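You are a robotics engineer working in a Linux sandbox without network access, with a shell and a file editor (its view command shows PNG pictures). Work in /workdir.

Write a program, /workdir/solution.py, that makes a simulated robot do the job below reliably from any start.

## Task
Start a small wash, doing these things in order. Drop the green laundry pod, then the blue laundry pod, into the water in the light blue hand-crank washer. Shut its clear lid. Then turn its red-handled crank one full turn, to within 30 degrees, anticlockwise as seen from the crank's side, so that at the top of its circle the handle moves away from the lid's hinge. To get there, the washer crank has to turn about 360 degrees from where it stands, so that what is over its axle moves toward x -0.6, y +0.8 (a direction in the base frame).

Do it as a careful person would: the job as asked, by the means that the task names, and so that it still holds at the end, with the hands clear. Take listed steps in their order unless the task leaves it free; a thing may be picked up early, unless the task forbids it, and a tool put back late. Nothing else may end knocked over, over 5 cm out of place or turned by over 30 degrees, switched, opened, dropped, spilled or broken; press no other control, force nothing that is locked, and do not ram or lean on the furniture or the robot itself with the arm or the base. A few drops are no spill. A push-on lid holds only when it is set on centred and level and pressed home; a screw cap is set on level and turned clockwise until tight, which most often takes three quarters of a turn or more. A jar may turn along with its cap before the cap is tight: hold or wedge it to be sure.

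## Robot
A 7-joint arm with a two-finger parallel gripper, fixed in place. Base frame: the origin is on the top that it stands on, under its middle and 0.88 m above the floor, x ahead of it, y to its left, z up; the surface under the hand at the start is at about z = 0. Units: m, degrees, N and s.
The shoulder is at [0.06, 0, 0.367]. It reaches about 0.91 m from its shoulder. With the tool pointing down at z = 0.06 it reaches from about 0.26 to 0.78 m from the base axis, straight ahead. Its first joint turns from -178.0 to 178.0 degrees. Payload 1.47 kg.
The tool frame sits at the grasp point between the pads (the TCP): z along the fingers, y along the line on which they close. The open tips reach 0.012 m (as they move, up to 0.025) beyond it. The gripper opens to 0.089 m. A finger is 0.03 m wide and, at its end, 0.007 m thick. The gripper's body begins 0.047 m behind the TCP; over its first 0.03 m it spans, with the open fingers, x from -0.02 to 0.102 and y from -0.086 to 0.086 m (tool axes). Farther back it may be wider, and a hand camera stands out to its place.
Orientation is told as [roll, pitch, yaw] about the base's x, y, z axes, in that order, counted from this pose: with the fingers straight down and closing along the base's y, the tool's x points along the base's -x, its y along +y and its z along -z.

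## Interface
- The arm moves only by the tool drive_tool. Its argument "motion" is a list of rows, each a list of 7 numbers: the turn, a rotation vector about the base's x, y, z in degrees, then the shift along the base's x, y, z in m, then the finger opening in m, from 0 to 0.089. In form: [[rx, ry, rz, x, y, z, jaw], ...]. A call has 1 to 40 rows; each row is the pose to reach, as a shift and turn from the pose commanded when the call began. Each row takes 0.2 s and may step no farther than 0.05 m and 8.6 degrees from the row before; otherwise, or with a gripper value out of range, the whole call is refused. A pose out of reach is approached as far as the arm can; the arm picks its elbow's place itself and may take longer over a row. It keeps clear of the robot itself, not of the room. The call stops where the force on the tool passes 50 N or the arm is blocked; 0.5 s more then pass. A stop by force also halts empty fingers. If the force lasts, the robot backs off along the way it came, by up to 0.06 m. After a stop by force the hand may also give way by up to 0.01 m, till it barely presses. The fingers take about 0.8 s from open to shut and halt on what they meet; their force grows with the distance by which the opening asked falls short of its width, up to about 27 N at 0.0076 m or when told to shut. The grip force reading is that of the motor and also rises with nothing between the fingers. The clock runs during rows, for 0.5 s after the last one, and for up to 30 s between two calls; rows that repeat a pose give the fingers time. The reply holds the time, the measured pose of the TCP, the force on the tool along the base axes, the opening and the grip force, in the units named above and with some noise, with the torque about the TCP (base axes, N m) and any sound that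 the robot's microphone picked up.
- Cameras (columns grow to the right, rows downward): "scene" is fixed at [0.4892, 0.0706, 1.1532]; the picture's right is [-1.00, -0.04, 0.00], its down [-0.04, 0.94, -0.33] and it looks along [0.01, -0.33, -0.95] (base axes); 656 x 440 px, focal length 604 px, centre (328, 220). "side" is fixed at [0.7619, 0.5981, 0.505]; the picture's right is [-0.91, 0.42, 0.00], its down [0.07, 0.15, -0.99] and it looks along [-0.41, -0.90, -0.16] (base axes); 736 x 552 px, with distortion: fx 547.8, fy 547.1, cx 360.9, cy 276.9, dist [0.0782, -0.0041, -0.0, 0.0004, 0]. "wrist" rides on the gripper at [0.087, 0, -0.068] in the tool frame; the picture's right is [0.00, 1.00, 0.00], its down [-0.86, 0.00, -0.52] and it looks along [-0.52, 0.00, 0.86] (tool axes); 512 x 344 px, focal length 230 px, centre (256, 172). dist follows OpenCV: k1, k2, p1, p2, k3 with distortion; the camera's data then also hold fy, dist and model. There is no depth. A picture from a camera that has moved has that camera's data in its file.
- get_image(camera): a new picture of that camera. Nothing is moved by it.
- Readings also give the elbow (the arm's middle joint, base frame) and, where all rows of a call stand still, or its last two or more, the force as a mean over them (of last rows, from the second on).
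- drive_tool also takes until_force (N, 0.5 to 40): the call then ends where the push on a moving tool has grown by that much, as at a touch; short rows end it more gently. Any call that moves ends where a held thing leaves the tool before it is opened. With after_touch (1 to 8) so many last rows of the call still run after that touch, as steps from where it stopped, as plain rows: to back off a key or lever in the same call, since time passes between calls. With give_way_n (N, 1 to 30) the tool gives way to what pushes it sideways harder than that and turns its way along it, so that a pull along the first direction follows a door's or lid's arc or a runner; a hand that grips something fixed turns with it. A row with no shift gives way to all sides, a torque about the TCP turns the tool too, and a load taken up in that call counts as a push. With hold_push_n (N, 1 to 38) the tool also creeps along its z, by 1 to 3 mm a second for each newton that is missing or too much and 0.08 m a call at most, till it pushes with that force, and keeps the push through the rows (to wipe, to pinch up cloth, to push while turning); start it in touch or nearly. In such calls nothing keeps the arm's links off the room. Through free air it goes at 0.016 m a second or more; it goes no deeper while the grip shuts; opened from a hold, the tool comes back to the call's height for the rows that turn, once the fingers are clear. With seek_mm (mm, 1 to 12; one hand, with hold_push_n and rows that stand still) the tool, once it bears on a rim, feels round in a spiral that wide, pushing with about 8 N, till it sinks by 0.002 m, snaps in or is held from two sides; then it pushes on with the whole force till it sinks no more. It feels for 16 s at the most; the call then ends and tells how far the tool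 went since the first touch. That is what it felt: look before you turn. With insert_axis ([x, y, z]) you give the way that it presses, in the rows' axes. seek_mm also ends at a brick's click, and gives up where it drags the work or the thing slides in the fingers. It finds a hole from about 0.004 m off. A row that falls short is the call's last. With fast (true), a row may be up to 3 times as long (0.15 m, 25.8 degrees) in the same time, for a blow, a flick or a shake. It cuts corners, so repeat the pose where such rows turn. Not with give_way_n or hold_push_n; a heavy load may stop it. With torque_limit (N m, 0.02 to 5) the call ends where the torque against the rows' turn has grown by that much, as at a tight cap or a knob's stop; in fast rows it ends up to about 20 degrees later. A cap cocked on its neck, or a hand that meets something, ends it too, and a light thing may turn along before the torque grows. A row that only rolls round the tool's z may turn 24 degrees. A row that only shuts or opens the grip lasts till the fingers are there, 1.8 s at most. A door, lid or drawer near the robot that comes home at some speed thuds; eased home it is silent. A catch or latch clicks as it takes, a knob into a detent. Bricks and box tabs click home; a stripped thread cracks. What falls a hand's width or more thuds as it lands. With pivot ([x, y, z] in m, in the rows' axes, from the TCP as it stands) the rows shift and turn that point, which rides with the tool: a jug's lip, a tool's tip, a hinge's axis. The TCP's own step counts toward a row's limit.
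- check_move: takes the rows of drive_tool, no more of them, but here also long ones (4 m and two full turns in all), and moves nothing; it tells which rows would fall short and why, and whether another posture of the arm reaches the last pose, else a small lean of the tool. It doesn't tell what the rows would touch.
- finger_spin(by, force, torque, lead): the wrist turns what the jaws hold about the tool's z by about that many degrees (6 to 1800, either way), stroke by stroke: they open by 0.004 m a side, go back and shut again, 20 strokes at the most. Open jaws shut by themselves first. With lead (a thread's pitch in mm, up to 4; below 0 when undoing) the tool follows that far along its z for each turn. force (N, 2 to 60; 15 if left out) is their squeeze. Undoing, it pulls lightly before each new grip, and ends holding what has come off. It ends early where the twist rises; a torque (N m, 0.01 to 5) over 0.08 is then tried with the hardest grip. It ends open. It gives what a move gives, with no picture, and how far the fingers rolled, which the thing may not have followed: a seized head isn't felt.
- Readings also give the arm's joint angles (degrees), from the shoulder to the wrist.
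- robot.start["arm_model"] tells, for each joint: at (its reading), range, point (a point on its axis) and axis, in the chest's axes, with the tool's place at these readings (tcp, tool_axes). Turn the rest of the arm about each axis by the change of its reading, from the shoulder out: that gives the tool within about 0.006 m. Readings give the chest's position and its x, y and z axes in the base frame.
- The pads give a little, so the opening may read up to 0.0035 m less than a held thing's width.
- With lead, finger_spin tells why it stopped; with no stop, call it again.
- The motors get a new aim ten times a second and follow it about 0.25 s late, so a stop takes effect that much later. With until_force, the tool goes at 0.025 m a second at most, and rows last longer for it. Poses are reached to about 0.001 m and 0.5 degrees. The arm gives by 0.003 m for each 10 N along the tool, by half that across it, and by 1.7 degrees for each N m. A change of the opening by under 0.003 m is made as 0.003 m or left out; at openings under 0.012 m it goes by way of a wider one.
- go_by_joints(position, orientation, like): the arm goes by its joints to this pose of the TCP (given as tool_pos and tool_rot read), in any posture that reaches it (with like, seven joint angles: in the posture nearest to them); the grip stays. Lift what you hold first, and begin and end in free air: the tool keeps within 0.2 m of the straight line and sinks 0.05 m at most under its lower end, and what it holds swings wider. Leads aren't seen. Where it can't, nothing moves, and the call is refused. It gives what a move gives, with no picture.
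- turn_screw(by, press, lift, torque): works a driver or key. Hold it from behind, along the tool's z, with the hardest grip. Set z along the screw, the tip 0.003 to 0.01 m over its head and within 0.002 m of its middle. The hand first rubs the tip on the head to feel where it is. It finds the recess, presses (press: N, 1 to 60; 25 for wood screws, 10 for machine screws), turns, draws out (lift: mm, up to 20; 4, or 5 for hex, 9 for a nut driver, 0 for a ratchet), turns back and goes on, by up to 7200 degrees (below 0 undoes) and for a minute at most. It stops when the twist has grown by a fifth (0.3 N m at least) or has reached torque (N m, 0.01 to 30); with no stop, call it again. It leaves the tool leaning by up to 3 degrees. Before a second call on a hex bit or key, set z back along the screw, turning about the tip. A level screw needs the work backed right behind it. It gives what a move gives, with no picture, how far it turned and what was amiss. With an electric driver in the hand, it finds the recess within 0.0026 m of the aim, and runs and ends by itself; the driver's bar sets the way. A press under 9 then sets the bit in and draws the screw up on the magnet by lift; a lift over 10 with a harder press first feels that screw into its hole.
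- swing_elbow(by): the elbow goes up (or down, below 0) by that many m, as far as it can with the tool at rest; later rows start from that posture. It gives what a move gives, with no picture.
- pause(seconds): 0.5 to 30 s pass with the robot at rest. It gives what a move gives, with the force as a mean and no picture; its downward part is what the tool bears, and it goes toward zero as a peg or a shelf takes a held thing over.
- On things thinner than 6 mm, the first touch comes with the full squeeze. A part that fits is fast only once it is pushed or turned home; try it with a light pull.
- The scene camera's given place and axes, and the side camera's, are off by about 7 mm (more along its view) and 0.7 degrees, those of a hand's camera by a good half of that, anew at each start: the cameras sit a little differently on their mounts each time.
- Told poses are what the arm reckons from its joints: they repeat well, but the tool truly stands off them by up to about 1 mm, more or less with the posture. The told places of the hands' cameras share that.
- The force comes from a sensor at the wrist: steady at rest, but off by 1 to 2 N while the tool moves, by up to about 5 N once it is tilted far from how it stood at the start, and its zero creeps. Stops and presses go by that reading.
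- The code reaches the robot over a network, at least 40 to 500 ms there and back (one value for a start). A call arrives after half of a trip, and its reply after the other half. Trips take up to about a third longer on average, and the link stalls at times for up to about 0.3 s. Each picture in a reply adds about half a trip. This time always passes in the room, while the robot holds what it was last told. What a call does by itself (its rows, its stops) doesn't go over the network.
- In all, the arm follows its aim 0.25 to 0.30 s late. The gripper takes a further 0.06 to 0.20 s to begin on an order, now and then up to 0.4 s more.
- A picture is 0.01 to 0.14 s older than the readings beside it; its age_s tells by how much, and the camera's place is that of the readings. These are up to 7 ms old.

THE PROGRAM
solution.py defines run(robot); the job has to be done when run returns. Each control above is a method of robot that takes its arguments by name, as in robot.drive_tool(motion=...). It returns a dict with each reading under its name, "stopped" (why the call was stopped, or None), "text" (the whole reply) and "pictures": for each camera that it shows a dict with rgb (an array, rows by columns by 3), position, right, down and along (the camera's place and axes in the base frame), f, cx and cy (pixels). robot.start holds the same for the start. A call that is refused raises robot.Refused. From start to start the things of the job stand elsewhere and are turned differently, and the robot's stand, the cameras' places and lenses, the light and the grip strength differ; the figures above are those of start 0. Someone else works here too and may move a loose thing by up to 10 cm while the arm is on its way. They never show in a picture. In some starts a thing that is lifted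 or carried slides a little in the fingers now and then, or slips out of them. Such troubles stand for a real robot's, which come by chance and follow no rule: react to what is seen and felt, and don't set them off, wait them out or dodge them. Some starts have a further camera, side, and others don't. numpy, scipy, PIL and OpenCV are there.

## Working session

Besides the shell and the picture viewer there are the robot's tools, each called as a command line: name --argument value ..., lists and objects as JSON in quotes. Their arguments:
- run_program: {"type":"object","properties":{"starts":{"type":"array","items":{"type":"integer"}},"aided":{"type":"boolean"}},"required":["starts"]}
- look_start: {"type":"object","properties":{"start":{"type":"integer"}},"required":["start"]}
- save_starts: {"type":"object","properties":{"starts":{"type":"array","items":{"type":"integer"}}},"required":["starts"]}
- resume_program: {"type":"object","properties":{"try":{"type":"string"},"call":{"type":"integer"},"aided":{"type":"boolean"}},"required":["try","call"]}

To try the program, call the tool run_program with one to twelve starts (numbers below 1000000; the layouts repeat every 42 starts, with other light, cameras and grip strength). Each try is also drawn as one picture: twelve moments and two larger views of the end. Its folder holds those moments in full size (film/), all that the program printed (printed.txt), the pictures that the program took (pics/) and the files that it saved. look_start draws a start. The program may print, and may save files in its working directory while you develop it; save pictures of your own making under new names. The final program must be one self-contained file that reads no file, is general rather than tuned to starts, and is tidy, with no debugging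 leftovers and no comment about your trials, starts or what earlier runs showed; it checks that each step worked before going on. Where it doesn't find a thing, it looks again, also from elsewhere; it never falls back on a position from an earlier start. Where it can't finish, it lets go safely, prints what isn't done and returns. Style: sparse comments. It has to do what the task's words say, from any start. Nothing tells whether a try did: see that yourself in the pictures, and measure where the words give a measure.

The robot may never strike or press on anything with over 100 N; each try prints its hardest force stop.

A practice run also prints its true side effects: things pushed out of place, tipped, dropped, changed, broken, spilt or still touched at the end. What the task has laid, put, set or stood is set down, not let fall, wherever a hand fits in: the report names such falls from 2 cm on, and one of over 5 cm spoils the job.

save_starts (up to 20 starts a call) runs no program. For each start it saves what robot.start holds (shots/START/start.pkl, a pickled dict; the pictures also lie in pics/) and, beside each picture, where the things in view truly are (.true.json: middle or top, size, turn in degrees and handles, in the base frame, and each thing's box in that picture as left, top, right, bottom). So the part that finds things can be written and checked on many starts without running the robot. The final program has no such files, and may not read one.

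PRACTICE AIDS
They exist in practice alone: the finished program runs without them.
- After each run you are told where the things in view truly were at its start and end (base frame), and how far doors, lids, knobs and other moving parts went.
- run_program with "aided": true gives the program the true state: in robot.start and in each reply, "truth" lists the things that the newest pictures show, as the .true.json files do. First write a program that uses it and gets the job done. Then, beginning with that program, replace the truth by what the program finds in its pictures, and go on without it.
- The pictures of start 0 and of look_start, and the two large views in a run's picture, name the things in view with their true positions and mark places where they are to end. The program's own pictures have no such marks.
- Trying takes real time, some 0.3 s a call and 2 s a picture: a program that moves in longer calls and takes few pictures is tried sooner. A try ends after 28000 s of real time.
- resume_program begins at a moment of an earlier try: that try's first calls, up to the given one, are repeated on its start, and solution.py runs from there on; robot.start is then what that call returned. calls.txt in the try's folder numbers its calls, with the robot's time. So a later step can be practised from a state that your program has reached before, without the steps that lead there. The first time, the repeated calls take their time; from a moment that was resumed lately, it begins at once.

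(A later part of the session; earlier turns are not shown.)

```bash
cd /workdir/dev/parts; cat 3_plan.py
```

```text
# ---------------------------------------------------------------- planning

CAMERA_AT = np.array([0.087, 0.0, -0.068])
CAMERA_AXES = np.array([[0, 1, 0], [-0.856, 0, -0.517], [-0.517, 0, 0.856]]).T
WIDE, POD_GAP, POD_RELEASE, HANDLE_GAP, HANDLE_LOOSE = 0.089, 0.062, 0.055, 0.05, 0.036
SWEEP = np.array([1, 1, 0.8, 0.8, 0.4, 0.4, 0.2])
GOOD_CLEARANCE, LEAST_CLEARANCE = 0.7, 0.15


class Manoeuvre:
    """A family of tool paths. `paths(x)` gives positions, axes and a cost for rows of free choices."""
    key = 0
    whole = ()
    plain = ()
    touching = ()
    jaw = WIDE
    stride = 18 * DEG

    def state(self):
        return {}

    def judge(self, world, postures):
        """Clearance of posture paths (N, K, 7)."""
        n, k = postures.shape[:2]

        def spread(values):
            return np.tile(np.broadcast_to(values, k), n)

        state = self.state()
        if 'lid' in state:
            state['lid'] = [spread(angle)[:, None] for angle in state['lid']]
        if 'crank' in state:
            state['crank'] = spread(state['crank'])[:, None]
        shares = world.clearance(postures.reshape(-1, 7), spread(self.jaw), touching=self.touching, **state)
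        return shares.reshape(n, k).min(1)


class Look(Manoeuvre):
    """Points the wrist camera at a place from about a given side."""

    def __init__(self, world, target, distance, jaw, unlike=None):
        self.world, self.target, self.distance, self.jaw, self.unlike = world, target, distance, jaw, unlike
        self.shown = target[None]
        self.low = np.array([-np.pi, -45 * DEG, -45 * DEG, 0.8 * distance, 0.0])
        self.high = np.array([np.pi, 45 * DEG, 45 * DEG, 1.4 * distance, 18 * DEG])

    def paths(self, x):
        yaw, lean_x, lean_y, distance, raised = x.T
        sight = lean(lean_x, lean_y) @ turn(EZ, yaw) @ np.diag([1.0, -1.0, -1.0])
        rot = sight @ turn(EX, -raised) @ CAMERA_AXES.T
        eye = self.target - sight[:, :, 2] * distance[:, None]
        cost = 0.6 * (lean_x ** 2 + lean_y ** 2) + 0.6 * np.abs(distance / self.distance - 1)
        cost += 0.5 * np.abs(raised - 12 * DEG) + 30 * np.maximum(0.03 - self.world.sight_gap(eye, self.shown), 0)
        if self.unlike is not None:
            cost += 0.6 * np.maximum(rot[:, :, 1] @ self.unlike[:, 1] + 0.3, 0)
        return (eye - rot @ CAMERA_AT)[:, None], rot[:, None], cost

    def judge(self, world, postures):
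        return super().judge(world, postures) / 1.3


class LookAtWasher(Look):
    """Looks at the rim so that neither the fingers nor the tub hide the handle."""

    def __init__(self, world, jaw, unlike):
        super().__init__(world, world.washer.to_base([0.06, 0.0, 0.18]), 0.3, jaw, unlike)
        self.shown = world.washer.to_base(handle_point(np.array([0.17, HANDLE_TO]), world.crank))

    def paths(self, x):
        pos, rot, cost = super().paths(x)
        seen = (self.shown - pos - rot @ CAMERA_AT) @ (rot[:, 0] @ CAMERA_AXES)
        return pos, rot, cost + 2.5 * np.clip(seen[..., 1] / seen[..., 2] - 0.05, 0, 0.3).max(1)


class Pick(Manoeuvre):
    """Comes in along the fingers and ends round a pod, pads at two of its sides or corners."""
    back = np.array([0.085, 0.055, 0.025, 0.012, 0.0, 0.0])
    key = 4
    whole = (0,)
    plain = (5,)

    def __init__(self, colour, pod, by_corners):
        self.pod, self.by_corners, self.touching = pod, by_corners, (colour, 'counter')
        self.width, skew = (POD_DIAGONAL, 7) if by_corners else (POD_WIDTH, 18)
        self.sides = 2 if pod.on_edge else 4
        self.jaw = np.array([POD_GAP] * 5 + [self.width])
        self.low = np.array([0, -skew * DEG, -10 * DEG, -65 * DEG, -0.4, -0.008])
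        self.high = np.array([self.sides, skew * DEG, 10 * DEG, 65 * DEG, 0.6, 0.008])

    def paths(self, x):
        side, skew, roll, pitch, rise, off_centre = x.T
        yaw = self.pod.yaw + (np.floor(side) * 360 / self.sides + self.by_corners * 45) * DEG + skew
        rot = turn(EZ, yaw) @ turn(EX, roll) @ turn(EY, pitch) @ TOOL_DOWN
        dip = -rot[:, 2]
        lowest = [finger_reach(jaw) * dip[:, 2] + 0.015 * np.abs(dip[:, 0]) + (jaw / 2 + 0.007) * np.abs(dip[:, 1])
                  for jaw in (POD_GAP, self.width)]
        bite = stack(0.011 * np.clip(dip[:, 0] / 0.6, -1, 1) + off_centre, 0, finger_reach(self.width) - 0.006)
        pos = self.pod.origin - apply(rot, bite)
        pos[:, 2] = np.maximum(*lowest) + 0.003
        away = unit(np.maximum(rise, 0)[:, None] * EZ - rot[:, :, 2])
        cost = 0.45 * pitch ** 2 + 6 * roll ** 2 + 2.5 * skew ** 2 + 0.2 * np.maximum(rise, 0) + 30 * np.abs(off_centre)
        cost += 0.9 * self.by_corners
        return pos[:, None] + away[:, None] * self.back[:, None], np.repeat(rot[:, None], len(self.back), 1), cost


class Drop(Manoeuvre):
    """Lowers a held pod into the tub's mouth, beside what floats there."""
    back = np.array([0.1, 0.065, 0.03, 0.0])
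    key = 3
    jaw = POD_RELEASE + 0.005
    low = np.array([-np.pi, -50 * DEG, -50 * DEG, -0.035, -0.045, 0.165])
    high = np.array([np.pi, 50 * DEG, 50 * DEG, 0.035, 0.02, 0.23])

    def __init__(self, washer, floating):
        self.washer, self.floating = washer, floating

    def paths(self, x):
        yaw, lean_x, lean_y = x.T[:3]
        rot = lean(lean_x, lean_y) @ turn(EZ, yaw) @ TOOL_DOWN
        pos = self.washer.to_base(x[:, 3:]) - 0.017 * rot[:, :, 2]
        away = unit(EZ - rot[:, :, 2])
        cost = 0.3 * (lean_x ** 2 + lean_y ** 2) + 4 * (x[:, 5] - self.low[5]) + 50 * (x[:, 3] ** 2 + x[:, 4] ** 2)
        cost += 3 * np.maximum(np.abs(rot[:, 2, 1]) - 0.4, 0)
        for place in self.floating:
            cost += 15 * np.maximum(0.045 - np.linalg.norm(x[:, 3:5] - place[:2], axis=1), 0)
        return pos[:, None] + away[:, None] * self.back[:, None], np.repeat(rot[:, None], len(self.back), 1), cost

    def judge(self, world, postures):
        return super().judge(world, postures) / 1.4


class PushLid(Manoeuvre):
    """Follows the lid's outer face with the shut finger tips from one angle down to another."""
    jaw = 0.0
    touching = ('lid',)
    low = np.array([-np.pi, -100 * DEG, -100 * DEG, -np.pi, 0.03, 0.0])
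    high = np.array([np.pi, 100 * DEG, 100 * DEG, np.pi, 0.09, 1.0])

    def __init__(self, washer, start, end):
        self.washer = washer
        arc = np.linspace(start, end, 2 + int((start - end) / (9 * DEG)))
        self.angles = np.r_[start, start, arc]
        self.above = np.r_[0.05, 0.025, 0 * arc]
        self.key = 2
        self.pressing = end == 0
        if self.pressing:
            self.touching = ('lid', 'washer')

    def state(self):
        return {'lid': (0.0, self.angles)}

    def paths(self, x):
        yaw, lean_x, lean_y, bearing, off_centre, follow = x.T
        side, out = off_centre * np.sin(bearing), 0.12 + off_centre * np.cos(bearing)
        face = turn(EX, -self.angles)
        along = turn(EX, follow[:, None] * (self.angles[-1] - self.angles))
        rot = along @ (lean(lean_x, lean_y) @ turn(EZ, yaw) @ TOOL_DOWN)[:, None]
        facing = np.einsum('ki,nkij->nkj', face[:, :, 2], rot)
        proud = LID_FACE + self.above + 0.015 * np.abs(facing[..., 0]) + 0.007 * np.abs(facing[..., 1])
        tip = HINGE + apply(face, stack(side[:, None], -out[:, None], proud))
        pos = tip - finger_reach(0.0) * rot[..., 2]
        cost = (4 if self.pressing else 1.5) * np.maximum(0.19 - out, 0) + 20 * np.maximum(0.1 - out, 0) + 0.05 * follow
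        cost += 3 * np.maximum(facing[..., 2].max(1), 0) + (0.5 if self.pressing else 0.15) * (1 + facing[:, -1, 2])
        return self.washer.to_base(pos), self.washer.rot @ rot, cost


class TipLid(Manoeuvre):
    """Draws the open lid forward with the side of the shut fingers laid over its edge."""
    jaw = 0.0
    key = 2
    touching = ('lid',)
    low = np.array([-np.pi, -100 * DEG, -100 * DEG, -95 * DEG, 0.0])
    high = np.array([np.pi, 100 * DEG, 100 * DEG, 95 * DEG, 1.0])

    def __init__(self, washer, start, end):
        self.washer = washer
        self.angles = np.r_[start, start, np.linspace(start, end, 3)]

    def state(self):
        return {'lid': (0.0, self.angles)}

    def paths(self, x):
        yaw, lean_x, lean_y, bearing, follow = x.T[..., None]
        face = turn(EX, -self.angles)
        rot = turn(EX, follow * (self.angles[0] - self.angles)) @ lean(lean_x, lean_y) @ turn(EZ, yaw) @ TOOL_DOWN
        outward = apply(face, stack(np.sin(bearing), -np.cos(bearing), 0))
        push = unit(np.cross(rot[..., 2], np.cross(face[..., 2], outward)))
        shutting = -(push * face[..., 2]).sum(2)
        push, shutting = push * np.sign(shutting)[..., None], np.abs(shutting)
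        facing = np.abs(np.einsum('nki,nkij->nkj', push, rot))
        aside = 0.015 * facing[..., 0] + 0.008 * facing[..., 1] + [0.03, 0.014, 0, 0, 0]
        back = finger_reach(0.0) - 0.015 + np.array([0.045, 0, 0, 0, 0])
        edge = HINGE + apply(face, [0, -0.12, LID_FACE]) + LID_RADIUS * outward
        pos = edge - aside[..., None] * push - back[:, None] * rot[..., 2]
        cost = 0.1 * bearing[:, 0] ** 2 + 0.05 * follow[:, 0] + 8 * np.maximum(0.75 - shutting, 0).max(1)
        cost += 8 * np.maximum((push * outward).sum(2), 0).max(1)
        return self.washer.to_base(pos), self.washer.rot @ rot, cost


class TurnCrank(Manoeuvre):
    """Turns the crank in strokes. The handle does not spin, so the hand rolls with it and rolls back between grips."""
    back = np.array([0.075, 0.045, 0.02])
    key = 3
    whole = (0,)
    touching = ('handle',)
    low = np.array([0, -50 * DEG, 0.172, -0.002, -40 * DEG, -40 * DEG, -110 * DEG, -40 * DEG, -40 * DEG])
    high = np.array([2, 90 * DEG, 0.21, 0.016, 40 * DEG, 40 * DEG, 110 * DEG, 40 * DEG, 40 * DEG])
    plain = (4, 5, 7, 8)
    stride = 45 * DEG

    def __init__(self, washer, start, end, stroke=30 * DEG):
        self.washer, self.start, self.end = washer, start, end
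        marks = np.linspace(start, end, 1 + int(np.ceil(abs(end - start) / stroke - 0.2)))
        angles = np.linspace(marks[:-1], marks[1:], 3).T
        self.angles = np.pad(angles.ravel(), 3, 'edge')
        self.middles = np.pad(np.repeat(angles[:, 1], 3), 3, 'edge')
        self.from_middle = self.middles - (start + end) / 2
        self.backs = np.r_[self.back, np.zeros(angles.size), self.back[::-1]]
        self.jaw = np.where(self.backs > 0, HANDLE_GAP, HANDLE_LOOSE)

    def state(self):
        return {'crank': self.angles}

    def wave(self, middle, odd, even):
        return middle + odd * np.sin(self.from_middle) + even * (1 - np.cos(self.from_middle))

    def rolls(self, roll, odd, even):
        """The hand's roll round the axle in the middle of each stroke, and its cost."""
        return self.wave(roll, odd, even), 0.08 * roll ** 2 + 0.15 * np.hypot(odd, even)

    def paths(self, x):
        flip, tilt, grip_x, depth, tilt_odd, tilt_even, *rolling = x.T[..., None]
        roll, cost = self.rolls(*rolling)
        rot = (turn(EX, roll + self.angles - self.middles) @ turn(EY, self.wave(tilt, tilt_odd, tilt_even))
               @ turn(EZ, np.pi * np.floor(flip)) @ TOOL_DOWN)
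        pos = handle_point(grip_x, self.angles) - rot[..., 2] * (depth + self.backs)[..., None]
        cost += 0.05 * tilt ** 2 + 0.3 * np.hypot(tilt_odd, tilt_even) + 6 * np.abs(grip_x - 0.19) + 12 * np.abs(depth - 0.007)
        return self.washer.to_base(pos), self.washer.rot @ rot, cost[:, 0]


class GuideCrank(TurnCrank):
    """Leads the handle between loose fingers that face the way it goes, so that nothing drags at the washer."""
    whole = (0, 6)
    low = np.r_[TurnCrank.low[:6], 0, -30 * DEG, -30 * DEG]
    high = np.r_[TurnCrank.high[:3], 0.012, TurnCrank.high[4:6], 2, 30 * DEG, 30 * DEG]
    plain = (4, 5)

    def rolls(self, side, first_slant, last_slant):
        half_turns = np.floor((self.start + self.end) / 2 / np.pi) + np.floor(side)
        share = 0.5 + 0.5 * self.from_middle / (self.from_middle[-1] or 1)
        slant = first_slant + (last_slant - first_slant) * share
        return self.middles - np.pi * half_turns + slant, 0.2 * (first_slant ** 2 + last_slant ** 2)


class PushCrank(Manoeuvre):
    """Pushes the handle on with the shut finger tips, where the hand cannot reach round it."""
    back = np.array([0.06, 0.035, 0.012])
    key = 3
    jaw = 0.0
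    touching = ('handle',)
    low = np.array([-np.pi, -80 * DEG, -80 * DEG, 0.17, -25 * DEG, -25 * DEG] + [-30 * DEG] * 3)
    high = np.array([np.pi, 80 * DEG, 80 * DEG, 0.207, 25 * DEG, 25 * DEG] + [30 * DEG] * 3)
    plain = (6, 7, 8)

    def __init__(self, washer, start, end):
        self.washer, self.start, self.end = washer, start, end
        arc = np.linspace(0, 1, 2 + int((end - start) / (11 * DEG)))
        self.shares = np.pad(arc, 3, 'edge')
        self.angles = start + (end - start) * self.shares
        self.backs = np.r_[self.back, 0 * arc, self.back[::-1]]

    def state(self):
        return {'crank': self.angles}

    def paths(self, x):
        yaw, lean_x, lean_y, touch_x, slant_a, slant_b, *changes = x.T[..., None]
        yaw, lean_x, lean_y = (first + change * self.shares for first, change in zip((yaw, lean_x, lean_y), changes))
        rot = lean(lean_x, lean_y) @ turn(EZ, yaw) @ TOOL_DOWN
        slant = slant_a + (slant_b - slant_a) * self.shares
        push = stack(0, -np.cos(self.angles + slant), -np.sin(self.angles + slant))
        facing = np.einsum('nki,nkij->nkj', push, rot)
        corner = np.clip(facing * [4, 4, 0], -1, 1) * [0.014, 0.007, 0] + finger_reach(0.0) * EZ
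        pos = handle_point(touch_x, self.angles) - HANDLE_RADIUS * push - apply(rot, corner)
        pos -= self.backs[:, None] * unit(0.5 * push + rot[..., 2])
        cost = 0.5 * (slant ** 2).max(1) + 6 * np.abs(touch_x[:, 0] - 0.19)
        cost += 5 * np.maximum(0.1 - facing[..., 2], 0).max(1)
        return self.washer.to_base(pos), self.washer.rot @ rot, cost


class Plan:
    """One path of a manoeuvre, with the postures that the arm will take."""

    def __init__(self, move, choice, postures, clearance, score=0.0):
        self.move, self.choice, self.postures, self.clearance, self.score = move, choice, postures, clearance, score
        self.pos, self.rot, _ = (part[0] for part in move.paths(choice[None]))


def best_first(plans):
    return sorted(plans, key=lambda plan: -plan.score)


def joint_line(a, b):
    return np.linspace(a, b, 2 + int(np.linalg.norm((b - a) * SWEEP) / (2 * DEG)))


class Tree:
    """Postures that can be reached from a root without touching anything."""

    def __init__(self, root):
        self.nodes, self.parents, self.fresh = root[None], [None], 0

    def nearest(self, targets):
        apart = np.linalg.norm((targets[:, None] - self.nodes) * SWEEP, axis=2)
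        return apart.argmin(1), apart.min(1)

    def grow(self, targets, free):
        parents, apart = self.nearest(targets)
        steps = (targets - self.nodes[parents]) * np.minimum(1, 20 * DEG / (apart + 1e-9))[:, None]
        lines = self.nodes[parents, None] + steps[:, None] * np.linspace(0.125, 1, 8)[:, None]
        reached = free(lines.reshape(-1, 7)).reshape(-1, 8).cumprod(1).sum(1)
        grown = reached > 1
        self.fresh = len(self.nodes) - 1
        self.nodes = np.r_[self.nodes, lines[grown, reached[grown] - 1]]
        self.parents += parents[grown].tolist()

    def pairs(self, other):
        """The two newest nodes that are nearest to another tree, each with its partner there."""
        partners, apart = other.nearest(self.nodes[self.fresh:])
        return [(self.fresh + i, partners[i]) for i in np.argsort(apart)[:2]]

    def branch(self, node):
        way = []
        while node is not None:
            way.append(self.nodes[node])
            node = self.parents[node]
        return way


class Planner:
    def __init__(self, world):
        self.world = world
        self.rng = np.random.default_rng(0)
        self.barred = []
        samples = self.rng.uniform(Q_LOW, Q_HIGH, (60000, 7))
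        samples[:, 2] *= self.rng.uniform(0.2, 1, len(samples))
        pos, rot = tool_pose(samples)
        useful = (pos[:, 2] > -0.05) & (pos[:, 2] < 0.7) & (rot[:, 2, 2] < 0.4)
        self.seeds = samples[useful]
        self.seed_marks = self.marks(pos[useful], rot[useful])

    @staticmethod
    def marks(pos, rot):
        return np.c_[pos * 4, rot[:, :, 2], 0.6 * rot[:, :, 0]].astype(np.float32)

    def seeds_for(self, pos, rot):
        apart = (self.seed_marks ** 2).sum(1) - 2 * self.marks(pos, rot) @ self.seed_marks.T
        nearest = np.argpartition(apart, 4, axis=1)[:, :4]
        return self.seeds[nearest[np.arange(len(pos)), self.rng.integers(0, 4, len(pos))]]

    def rate(self, move, choices, q, now):
        """Follows each choice from its seed posture; gives postures, clearances and scores."""
        pos, rot, cost = move.paths(choices)
        if q is None:
            q = self.seeds_for(pos[:, move.key], rot[:, move.key])
        postures, miss = track(q, pos, rot, move.key, slack=0.0)
        clearance = -10 - 100 * miss
        near = miss < 0.03
        if near.any():
            clearance[near] = move.judge(self.world, postures[near])
        clearance = np.where(miss > 0.0008, np.minimum(clearance, 0) - 100 * miss, clearance)
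        strain = np.maximum(np.maximum(EASY_LOW - postures, postures - EASY_HIGH), 0).max(1).sum(1)
        stride = np.abs(np.diff(postures, axis=1)).max((1, 2), initial=0)
        cost = cost + 0.9 * strain + 1.0 * np.maximum(stride - move.stride, 0)
        cost += 0.03 * np.abs(postures[:, 0] - now) @ [1, 1, 1, 1, 0.7, 0.7, 0.4]
        score = np.minimum(clearance, 1.3) + 1.5 * np.minimum(clearance - 0.8, 0) + 4 * np.minimum(clearance - 0.25, 0) - cost
        return postures, clearance, score

    def search(self, move, now, effort=1):
        """Evolves choices and postures; gives the best few plans that differ in posture."""
        span, count, kept = move.high - move.low, 500 * effort, 40
        choices = self.rng.uniform(move.low, move.high, (count, len(span)))
        choices[:count * 2 // 3, list(move.plain)] = 0
        postures, clearance, score = self.rate(move, choices, None, now)
        for generation in range(8 + 6 * effort):
            best = self.varied(postures[:, move.key], score, kept)
            choices, postures, clearance, score = choices[best], postures[best], clearance[best], score[best]
            if generation >= 5 and clearance[0] > 1.2:
                break
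            parents = (self.rng.uniform(0, 1, 160 * effort) ** 2 * len(best)).astype(int)
            size = 10 ** self.rng.uniform(-1.9, -0.7, (len(parents), 1))
            change = self.rng.normal(size=(len(parents), len(span))) * span * size
            change *= self.rng.uniform(size=change.shape) < 0.6
            change[:, list(move.whole)] = 0
            young = np.clip(choices[parents] + change, move.low, move.high)
            q = postures[parents, move.key] + self.rng.normal(size=(len(parents), 7)) * 2.5 * size
            rated = self.rate(move, young, np.clip(q, Q_LOW, Q_HIGH), now)
            choices, postures, clearance, score = (
                np.concatenate(pair) for pair in zip((choices, postures, clearance, score), (young, *rated)))
        best = self.varied(postures[:, move.key], score, 5, per_group=1)
        return [Plan(move, choices[i], postures[i], clearance[i], score[i]) for i in best]

    def search_hard(self, move, now):
        plans = self.search(move, now)
        for effort, enough in ((2, GOOD_CLEARANCE), (3, GOOD_CLEARANCE), (4, 0.55), (4, 0.4)):
            if plans[0].clearance < enough:
                plans = best_first(plans + self.search(move, now, effort))
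        return plans

    def from_here(self, move, choice, now):
        """The same choice for a manoeuvre, followed from the posture that the arm is in."""
        pos, rot, _ = move.paths(choice[None])
        postures, miss = track(now[None], pos, rot)
        return Plan(move, choice, postures[0], move.judge(self.world, postures)[0] if miss[0] < 0.002 else -10)

    @staticmethod
    def varied(q, score, count, per_group=5):
        chosen = []
        for i in np.argsort(-score):
            if (np.abs(q[chosen] - q[i]).max(1, initial=0) < 35 * DEG).sum() < per_group:
                chosen.append(i)
                if len(chosen) == count:
                    break
        return chosen

    def way_out(self, q, jaw):
        """A short straight move of the tool that gains room from everything near."""
        pos, rot = tool_pose(q)
        shift = self.rng.normal(size=(400, 1, 3)) * self.rng.uniform(0.01, 0.05, (400, 1, 1))
        spin = self.rng.normal(size=(400, 1, 3)) * self.rng.uniform(0, 8 * DEG, (400, 1, 1))
        share = np.linspace(0, 1, 7)[:, None]
        pos, rot = pos + shift * share, Rotation.from_rotvec((spin * share).reshape(-1, 3)).as_matrix() @ rot
        rot = rot.reshape(400, 7, 3, 3)
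        postures, miss = track(np.tile(q, (400, 1)), pos, rot)
        gaps = np.minimum(self.world.gaps(postures.reshape(-1, 7), jaw), 1.4).reshape(400, 7, -1)
        loss = np.maximum(gaps[:, :1] - gaps, 0).max(1).sum(1)
        score = gaps[:, 1:].mean(1).sum(1) - 3 * loss - 300 * miss - np.abs(postures[:, -1] - q).max(1)
        best = np.argmax(score)
        return pos[best], rot[best]

    def transit(self, start, goal, jaw):
        """Waypoints in joint space from one posture to another, or None."""
        ends = self.world.gaps(np.array([start, goal]), jaw, wanted=TRAVEL_GAP)
        trees = [Tree(start), Tree(goal)]
        for wanted, rounds in ((1.6, 24), (1.15, 60), (0.8, 120), (0.5, 200)):
            def free(q):
                from_ends = np.linalg.norm((q[:, None] - [start, goal]) * SWEEP, axis=2)[..., None]
                needed = np.minimum(wanted, (ends - 0.08 + 2.5 * np.maximum(from_ends - 0.08, 0)).min(1))
                allowed = (self.world.gaps(q, jaw, wanted=TRAVEL_GAP) >= needed).all(1)
                for posture in self.barred:
                    allowed &= np.linalg.norm((q - posture) * SWEEP, axis=1) > np.minimum(0.15, from_ends.min(1)[:, 0] - 0.05)
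                return allowed

            if free(joint_line(start, goal)).all():
                return [start, goal]
            for attempt in range(rounds):
                one, other = trees[::-1] if attempt % 2 else trees
                sources = np.r_[one.nodes[self.rng.integers(0, len(one.nodes), 12)], one.nodes[-4:],
                                other.nodes[self.rng.integers(0, len(other.nodes), 8)]]
                spread = 10 ** self.rng.uniform(-1.1, -0.1, (len(sources), 1)) / np.sqrt(SWEEP)
                one.grow(np.clip(sources + self.rng.normal(size=sources.shape) * spread, Q_LOW, Q_HIGH), free)
                for near, far in one.pairs(other):
                    if free(joint_line(one.nodes[near], other.nodes[far])).all():
                        way = one.branch(near)[::-1] + other.branch(far)
                        return self.shorten(way[::-1] if attempt % 2 else way, free)
        return None

    def shorten(self, way, free):
        for _ in range(3):
            if len(way) == 2:
                break
            dense = np.concatenate([np.linspace(a, b, 5)[:-1] for a, b in zip(way, way[1:])] + [way[-1:]])
            way, at = [dense[0]], 0
            while at < len(dense) - 1:
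                reach = range(len(dense) - 1, at + 1, -max(1, (len(dense) - at) // 14))
                at = next((k for k in reach if free(joint_line(dense[at], dense[k])).all()), at + 1)
                way.append(dense[at])
        return way
```

```bash
cd /workdir/dev/parts; cat 6_move.py 7_job.py
```

```text
# ---------------------------------------------------------------- moving

class Arm:
    """The robot, with the pose that it was last told to hold."""

    def __init__(self, robot, world):
        self.robot, self.world, self.planner = robot, world, Planner(world)
        self.jaw = min(WIDE, robot.start['opening'])
        self.clicks = 0
        self.note(robot.start)

    def note(self, reply, aim=None):
        self.reply = reply
        self.stopped = reply['stopped'] or ('out of reach' if 'out of reach' in reply['text'] else None)
        self.q = from_reading(reply['joint angles'])
        self.opening, self.force = reply['opening'], np.array(reply['wrist_force'])
        self.clicks += 'click' in reply['text']
        self.pos = np.array(reply['tool_pos'])
        self.rot = Rotation.from_euler('xyz', reply['tool_rot'], degrees=True).as_matrix() @ TOOL_DOWN
        if aim is not None and not self.stopped:
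            self.pos, self.rot = aim
        return self.stopped

    def view(self, camera):
        picture = self.robot.get_image(camera=camera)['pictures'][camera]
        return View(picture, camera == 'wrist', self.q, self.opening)

    def wait(self, seconds):
        self.note(self.robot.pause(seconds=seconds), (self.pos, self.rot))

    def drive(self, poses, **guards):
        """One row for each pose. Gives the reason if the arm stopped short."""
        for first in range(0, len(poses), 40):
            part = poses[first:first + 40]
            rows = [[*Rotation.from_matrix(rot @ self.rot.T).as_rotvec(degrees=True), *(pos - self.pos), self.jaw]
                    for pos, rot in part]
            if self.note(self.robot.drive_tool(motion=np.array(rows).tolist(), **guards), part[-1]):
                return self.stopped
        return None

    def follow(self, places, rots, speed=0.1, **guards):
        """Goes straight from pose to pose."""
        poses, (pos, rot) = [], (self.pos, self.rot)
        for next_pos, next_rot in zip(places, rots):
            spin = Rotation.from_matrix(next_rot @ rot.T).as_rotvec()
            count = int(np.ceil(max(np.linalg.norm(next_pos - pos) / (0.2 * speed), np.linalg.norm(spin) / (5 * DEG), 1)))
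            poses += [(pos + (next_pos - pos) * share, Rotation.from_rotvec(spin * share).as_matrix() @ rot)
                      for share in np.arange(1, count + 1) / count]
            pos, rot = next_pos, next_rot
        return self.drive(poses, **guards)

    def back_out(self, plan):
        """Returns along a plan from wherever the tool has got to."""
        passed = max(np.argmin(np.linalg.norm(plan.pos - self.pos, axis=1)) - 1, 0)
        self.follow(plan.pos[passed::-1], plan.rot[passed::-1])

    def grip(self, jaw):
        self.jaw = jaw
        return self.drive([(self.pos, self.rot)] * 2)

    def gain_room(self):
        for _ in range(4):
            before = self.world.clearance(self.q[None], self.jaw)[0]
            if before > 0.9:
                return
            self.follow(*self.planner.way_out(self.q, self.jaw), until_force=8)
            if self.world.clearance(self.q[None], self.jaw)[0] < before + 0.05:
                return

    def by_joints(self, goal, like):
        pos, rot = tool_pose(goal)
        angles = Rotation.from_matrix(rot @ TOOL_DOWN).as_euler('xyz', degrees=True)
        try:
            reply = self.robot.go_by_joints(position=pos.tolist(), orientation=angles.tolist(), like=to_reading(like))
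        except self.robot.Refused:
            return 'refused'
        return self.note(reply, (pos, rot))

    def by_tool(self, goal):
        """Leads the tool where the joints would, if the arm then stays clear."""
        pos, rot = tool_pose(joint_line(self.q, goal))
        postures, miss = track(self.q[None], pos[None], rot[None])
        clearance = self.world.clearance(postures[0], self.jaw)
        if miss[0] > 0.002 or clearance.min() < min(0.5, clearance[0] - 0.1):
            return 'refused'
        return self.follow(pos[1:], rot[1:])

    def travel(self, goal):
        """Goes to a posture round all that is known. Gives the reason if it did not get there."""
        for _ in range(4):
            way = self.planner.transit(self.q, goal, self.jaw)
            if way is None:
                return 'no way'
            stages = []
            for a, b in zip(way, way[1:]):
                count = int(np.ceil((np.abs(b - a) / DEG / [30, 25, 30, 25, 50, 40, 90]).max() + 1e-6))
                stages += list(np.linspace(a, b, count + 1)[1:])
            for stage in stages:
                stopped = self.by_joints(stage, stage)
                if stopped == 'refused':
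                    stopped = self.by_tool(stage)
                if stopped == 'refused':
                    self.planner.barred.append(stage)
                    break
                if stopped:
                    return stopped
                off = np.linalg.norm(np.diff(robot_balls(np.array([self.q, stage]), self.jaw), axis=0), axis=2).max()
                if stage is stages[-1]:
                    if off > 0.006:
                        stopped = self.by_joints(goal, 2 * goal - self.q)
                    return None if stopped == 'refused' else stopped
                if off > 0.03:
                    break
        return 'no way'


# ---------------------------------------------------------------- the job

POD_SQUEEZE, HANDLE_GRIP, HANDLE_CAGE = 0.0055, 0.019, 0.03
FULL_TURN = 2 * np.pi


class Slip(Trouble):
    """The pod has left the fingers."""


def apart(a, b):
    return np.linalg.norm(a.origin - b.origin)


class Job:
    def __init__(self, robot):
        self.robot, self.world = robot, World()
        self.arm = Arm(robot, self.world)
        self.planner = self.arm.planner
        self.mount = np.zeros(6)
        self.floating, self.fallen = [], set()
        self.way_back = None

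    # -- getting about

    def reach(self, move, plans=None):
        """Brings the arm to the start of a manoeuvre. Gives the plan as it runs from there."""
        arm = self.arm
        for share in (0.85, 0.7, 0.4, 0.0):
            plans = plans or self.planner.search_hard(move, arm.q)
            for plan in plans:
                if plan.clearance < max(LEAST_CLEARANCE, share * min(plans[0].clearance, 0.8)):
                    continue
                stopped = arm.travel(plan.postures[0])
                self.check_pod()
                if stopped == 'no way':
                    continue
                if stopped:
                    arm.gain_room()
                    break
                actual = self.planner.from_here(plan.move, plan.choice, arm.q)
                if actual.clearance >= max(LEAST_CLEARANCE - 0.1, min(0.6 * plan.clearance, GOOD_CLEARANCE)):
                    return actual
            plans = None
        raise Trouble('no safe way was found for the arm')

    def picture(self):
        view = self.arm.view('wrist')
        view.remount(self.mount)
        return view

    def look_at(self, target, distance, unlike=None):
        self.reach(Look(self.world, target, distance, self.arm.jaw, unlike))
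        return self.picture()

    def look_around(self, near, distance):
        """Pictures of the counter, from the part nearest to a place outward."""
        room = self.world.room
        spots = room.to_base(stack(*np.meshgrid(np.arange(0.1, 1.6, 0.2), [0.22, 0.5]), 0).reshape(-1, 3))
        spots = spots[np.abs(np.linalg.norm(spots - SHOULDER * EX, axis=1) - 0.5) < 0.35]
        for spot in sorted(spots, key=lambda spot: np.linalg.norm(spot - near))[:10]:
            plans = self.planner.search(Look(self.world, spot, distance, self.arm.jaw), self.arm.q)
            if plans[0].clearance > GOOD_CLEARANCE:
                self.reach(plans[0].move, plans)
                yield self.picture()

    # -- finding things

    def survey(self):
        arm, world = self.arm, self.world
        views = [View(self.robot.start['pictures'][name], name == 'wrist', arm.q, arm.opening)
                 for name in ('scene', 'wrist')]
        score, world.room = find_room(views)
        for _ in range(4):
            if score > ROOM_SURE:
                break
            arm.follow([arm.pos], [arm.rot @ turn(EZ, -np.sign(arm.q[6]) * 70 * DEG)], until_force=6)
            views += [arm.view('scene'), self.picture()]
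            score, world.room = find_room(views)
        if score < ROOM_LIKELY:
            raise Trouble('the counter was not recognised')
        world.washer = find_washer(views, world.room)
        arm.gain_room()
        if world.washer is None:
            self.search_washer()
        views += self.measure_washer(MOUNT_DOUBT)
        score, room = fit_room(views)
        if score > 0.5 and np.linalg.norm(room.to_local(SHOULDER) - world.room.to_local(SHOULDER)) < 0.06:
            world.room = room
        for colour in POD_TINTS:
            seen = [pod for view in views for pod in self.pods_in(view, colour)]
            if seen:
                world.pods[colour] = max(seen, key=lambda pod: pod.likeness)

    def search_washer(self):
        world = self.world
        world.washer_doubt = 0.025
        views = [self.arm.view('scene')]
        around = self.look_around(0.5 * EX if world.washer is None else world.washer.origin, 0.65)
        while (washer := find_washer(views, world.room, world.crank)) is None:
            views = [next(around, None)]
            if views[0] is None:
                raise Trouble('the washer was not found')
        world.washer = washer

    def fit_washer(self, view, mount_doubt):
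        """Tries the washer as it is believed to stand, then with its crank elsewhere, then moved."""
        world = self.world
        fit = WasherFit([view], world.washer, world.crank, self.mount, mount_doubt, 0.02)
        if fit.share[1] < 0.4 and world.crank > 15 * DEG:
            crank = find_crank(view, world.washer, world.crank)
            fit = WasherFit([view], world.washer, crank, self.mount, mount_doubt, 0.02)
        if not fit.sound and (moved := find_washer([view], world.room, world.crank)):
            fit = WasherFit([view], moved, world.crank, self.mount, mount_doubt, 0.02)
        return fit

    def measure_washer(self, mount_doubt=0.15 * MOUNT_DOUBT):
        """Fits the washer to pictures from two sides. Gives the pictures."""
        world, views, unlike = self.world, [], None
        for attempt in range(7):
            self.reach(LookAtWasher(world, self.arm.jaw, unlike))
            view, unlike = self.picture(), self.arm.rot
            fit = self.fit_washer(view, mount_doubt)
            if not fit.sound:
                if attempt % 2:
                    self.search_washer()
                continue
            views = views[-1:] + [view] if apart(fit.washer, world.washer) < 0.025 else [view]
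            world.washer = fit.washer
            if len(views) > 1:
                fit = WasherFit(views, fit.washer, fit.crank, self.mount, mount_doubt, 0.012)
                if fit.sound:
                    world.washer, world.crank, world.washer_doubt, self.mount = fit.washer, fit.crank, 0.002, fit.mount
                    for view in views:
                        view.remount(self.mount)
                    return views
        raise Trouble('the washer could not be measured')

    def washer_in_place(self, view):
        world = self.world
        fit = WasherFit([view], world.washer, world.crank, self.mount, 0.15 * MOUNT_DOUBT, 0.012)
        return fit.share[0] > 0.5 and fit.matched[0] > 12 and apart(fit.washer, world.washer) < 0.008

    def pods_in(self, view, colour):
        """The pods of a colour that a picture shows outside the tub."""
        washer, found = self.world.washer, []
        for pod in find_pods(view, colour, self.world.room, colour in self.fallen):
            sight = washer.to_local(np.linspace(pod.origin + FILM_HEIGHT * EZ, view.eye, 200))
            if distance_to_solids(sight, posts=[(0.0, 0.0, 0.095, RIM_TOP)]).min() > 0:
                found.append(pod)
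        return found

    def in_tub(self, view, colour):
        """Where a picture shows a pod on the water, in the washer's frame; else None."""
        grid = stack(*np.meshgrid(*[np.arange(-0.09, 0.091, 0.002)] * 2), WATER_LEVEL)
        tint = view.sample(pod_tint(view, colour) * view.open, self.world.washer.to_base(grid))
        score = cv2.blur(tint, (11, 11)) * (np.hypot(grid[..., 0], grid[..., 1]) < 0.085)
        return grid.reshape(-1, 3)[score.argmax()] if score.max() > 0.28 else None

    def find_pod(self, colour):
        """Looks where the pod was last seen, then about the counter."""
        world = self.world
        last = world.pods.pop(colour, None)

        def pictures():
            if last is not None:
                world.pods[colour] = last
                yield self.look_at(last.origin, 0.24)
                yield self.look_at(last.origin, 0.34, self.arm.rot)
            yield self.arm.view('scene')
            yield from self.look_around((last or world.washer).origin, 0.38)

        for view in pictures():
            for pod in self.pods_in(view, colour)[:2]:
                world.pods[colour] = pod
                if pod.whole and pod.likeness > 0.65 and np.linalg.norm(view.eye - pod.origin) < 0.36:
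                    return pod
                for near in self.pods_in(self.look_at(pod.origin, 0.22, self.arm.rot), colour)[:1]:
                    if near.likeness > 0.55:
                        world.pods[colour] = near
                        return near
        raise Trouble(f'the {colour} pod was not found')

    # -- the pods

    def check_pod(self):
        if self.world.carrying and self.arm.opening < self.arm.jaw + 0.0012:
            self.world.carrying = False
            raise Slip('the pod slipped from the fingers')

    def plan_pick(self, colour):
        pod = self.find_pod(colour)
        plans = self.planner.search_hard(Pick(colour, pod, False), self.arm.q)
        if plans[0].clearance < 0.55 and not pod.on_edge:
            plans = best_first(plans + self.planner.search_hard(Pick(colour, pod, True), self.arm.q))
        return plans

    def aim_anew(self, colour, plan):
        """The plan corrected by a picture from here; None if the pod has moved or cannot be reached so."""
        world, aimed, view = self.world, plan.move.pod, self.picture()
        if world.sight_gap(view.eye[None], aimed.origin[None] + 0.015 * EZ)[0] < 0.012:
            return plan
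        pod = min(self.pods_in(view, colour), key=lambda pod: apart(pod, aimed), default=None)
        if pod is None:
            return None
        world.pods[colour] = pod
        twist = 0.0 if pod.on_edge or aimed.on_edge else wrap(pod.yaw - aimed.yaw, np.pi / 2)
        if apart(pod, aimed) > 0.012 or abs(twist) > 22 * DEG:
            return None
        for yaw in (aimed.yaw + 0.6 * twist, aimed.yaw):
            move = Pick(colour, Pod(pod.origin, yaw, aimed.on_edge), plan.move.by_corners)
            corrected = self.planner.from_here(move, plan.choice, self.arm.q)
            if corrected.clearance >= LEAST_CLEARANCE - 0.1:
                return corrected
        return None

    def squeeze(self, widest):
        """Closes gently on each width that a pod may show. Tells whether one is held."""
        arm = self.arm
        for width in (POD_DIAGONAL, POD_WIDTH, POD_HEIGHT):
            if width <= widest:
                arm.grip(max(width - POD_SQUEEZE, 0.012))
                if arm.opening > arm.jaw + 0.0012:
                    return arm.opening < arm.jaw + 0.0125
        return False

    def pick(self, colour):
        """Tells whether the pod is lifted."""
        arm, world = self.arm, self.world
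        arm.grip(POD_GAP)
        plans = self.plan_pick(colour)
        plan = first = self.reach(plans[0].move, plans)
        for stage in (0, 2):
            arm.follow(plan.pos[stage:stage + 1], plan.rot[stage:stage + 1], until_force=6)
            plan = self.aim_anew(colour, plan)
            if plan is None:
                arm.follow(first.pos[:1], first.rot[:1])
                return False
        if arm.follow(plan.pos[2:], plan.rot[2:], until_force=6) == 'out of reach':
            world.stand_margin += 0.0015
        world.carrying = np.linalg.norm(arm.pos - plan.pos[-1]) < 0.004 and self.squeeze(plan.move.width)
        if world.carrying:
            self.way_back = plan
            del world.pods[colour]
        else:
            arm.grip(POD_GAP)
        arm.follow(plan.pos[2::-1], plan.rot[2::-1], speed=0.06)
        self.check_pod()
        return world.carrying

    def drop(self, colour):
        arm, world = self.arm, self.world
        for _ in range(3):
            plan = self.reach(Drop(world.washer, self.floating))
            in_place = self.washer_in_place(self.picture())
            stopped = in_place and arm.follow(plan.pos, plan.rot, until_force=6)
            if in_place and not stopped:
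                arm.grip(POD_RELEASE)
                world.carrying = False
                arm.wait(1)
            arm.follow(plan.pos[:1], plan.rot[:1])
            if not world.carrying:
                return
            self.check_pod()
            self.measure_washer()
        raise Trouble('the way into the tub is blocked')

    def afloat(self, colour):
        """Tells whether the pod is seen on the water, from here or from other sides."""
        water = self.world.washer.to_base(WATER_LEVEL * EZ)
        place = self.in_tub(self.picture(), colour)
        for distance in (0.33, 0.28, 0.38):
            if place is None:
                place = self.in_tub(self.look_at(water, distance, self.arm.rot), colour)
        if place is not None:
            self.floating.append(place)
        return place is not None

    def load(self, colour):
        """Brings one pod into the water."""
        arm, world = self.arm, self.world
        for _ in range(8):
            try:
                if not self.pick(colour):
                    continue
                self.drop(colour)
            except Slip:
                print(f'The {colour} pod slipped from the fingers.')
                arm.wait(1)
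            below = Pod(arm.pos, 0.0)
            if apart(below, world.washer) < 0.25 and self.afloat(colour):
                return
            world.pods[colour] = below
            self.fallen.add(colour)
        raise Trouble(f'the {colour} pod could not be brought to the tub')

    # -- the lid

    def swing_lid(self, move):
        arm, world = self.arm, self.world
        plan = self.reach(move)
        if not arm.follow(plan.pos, plan.rot, until_force=12):
            world.lid = (0.0, move.angles[-1])
        arm.wait(2.5)
        arm.back_out(plan)

    def shut_lid(self):
        arm, world = self.arm, self.world
        arm.grip(0.0)
        self.measure_washer()
        arm.clicks = 0
        self.swing_lid(TipLid(world.washer, LID_OPEN, 55 * DEG))
        if not arm.clicks:
            self.swing_lid(PushLid(world.washer, 58 * DEG, 25 * DEG))
        if arm.clicks:
            world.lid = (0.0, 0.0)
        plan = self.reach(PushLid(world.washer, (6 if arm.clicks else 28) * DEG, 0.0))
        arm.follow(plan.pos, plan.rot, until_force=12)
        for force in (5, 15, 30, 40):
            felt = arm.follow([plan.pos[-1] - (0.008 + 0.0003 * force) * EZ], plan.rot[-1:], speed=0.01, until_force=force)
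            sunk = plan.pos[-1, 2] - arm.pos[2]
            if arm.clicks:
                break
        arm.follow(plan.pos[::-1], plan.rot[::-1])
        if not (felt or arm.clicks) or sunk < -0.01:
            raise Trouble('the lid did not come down')
        world.lid = (0.0, 0.0)

    # -- the crank

    def plan_crank(self):
        """The next part of the turn: as long as one posture allows, and without a grip if that can be."""
        world, q = self.world, self.arm.q
        start = world.crank

        def ends(*spans):
            return sorted({FULL_TURN if FULL_TURN - start < (span + 20) * DEG else start + span * DEG for span in spans})[::-1]

        for kind, spans, least_score in ((GuideCrank, (180, 120, 90, 60, 40), -0.2), (TurnCrank, (120, 90, 60), -np.inf)):
            for end in ends(*spans):
                plans = self.planner.search(kind(world.washer, start, end), q)
                if plans[0].clearance > GOOD_CLEARANCE and plans[0].score > least_score:
                    return plans
        end, = ends(30)
        plans = self.planner.search_hard(TurnCrank(world.washer, start, end, 15 * DEG), q)
        if plans[0].clearance < GOOD_CLEARANCE and end > start:
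            pushes = self.planner.search_hard(PushCrank(world.washer, start, end), q)
            plans = max(plans, pushes, key=lambda found: found[0].clearance)
        return plans

    def stroke_crank(self, places, rots, gripping):
        """Rolls the loose fingers back, then takes the handle on. Tells whether that went well."""
        arm = self.arm
        if not gripping:
            return not arm.follow(places, rots, until_force=9)
        arm.follow(places[:1], rots[:1])
        arm.grip(HANDLE_GRIP)
        went = HANDLE_GRIP + 0.002 < arm.opening < 0.028 and not arm.follow(places[1:], rots[1:], until_force=20)
        arm.grip(HANDLE_LOOSE)
        return went

    def run_crank(self, plans):
        """Tells whether that part of the turn went as planned."""
        arm, world, move = self.arm, self.world, plans[0].move
        pushing, guiding = isinstance(move, PushCrank), isinstance(move, GuideCrank)
        arm.grip(0.0 if pushing else HANDLE_GAP)
        plan = self.reach(move, plans)
        went = not arm.follow(plan.pos[:4], plan.rot[:4], until_force=8)
        if went and pushing:
            went = not arm.follow(plan.pos[4:-3], plan.rot[4:-3], until_force=12)
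            world.crank = move.end if went else (move.start + move.end) / 2
        elif went:
            if guiding:
                arm.grip(HANDLE_CAGE)
            for first in range(3, len(plan.pos) - 3, 3):
                went = self.stroke_crank(plan.pos[first:first + 3], plan.rot[first:first + 3], not guiding)
                if not went:
                    break
                world.crank = move.angles[first + 2]
            arm.grip(HANDLE_GAP)
        if went:
            arm.follow(plan.pos[-3:], plan.rot[-3:])
        else:
            arm.follow([arm.pos - 0.07 * arm.rot[:, 2]], [arm.rot], until_force=8)
        return went

    def turn_crank(self):
        world, mishaps = self.world, 0
        for _ in range(20):
            self.measure_washer()
            if abs(world.crank - FULL_TURN) < 12 * DEG:
                return
            mishaps += not self.run_crank(self.plan_crank())
            if mishaps > 4:
                break
        raise Trouble(f'the crank stands at about {world.crank / DEG:.0f} degrees')

    def let_go(self):
        """Sets a held pod down where it lay and takes the hand clear."""
        arm, plan = self.arm, self.way_back
        if self.world.carrying and not arm.travel(plan.postures[0]):
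            arm.follow(plan.pos, plan.rot, until_force=6)
            arm.grip(POD_GAP)
            arm.follow(plan.pos[2::-1], plan.rot[2::-1])
        self.world.carrying = False
        arm.gain_room()


def run(robot):
    job = Job(robot)
    steps = [('drop in the green pod', lambda: job.load('green')), ('drop in the blue pod', lambda: job.load('blue')),
             ('shut the lid', job.shut_lid), ('turn the crank', job.turn_crank)]
    try:
        job.survey()
        while steps:
            steps[0][1]()
            print('Done:', steps.pop(0)[0])
    except (Trouble, robot.Refused) as trouble:
        print(f'Stopped: {trouble}. Not done:', ', '.join(name for name, _ in steps))
        job.let_go()
```

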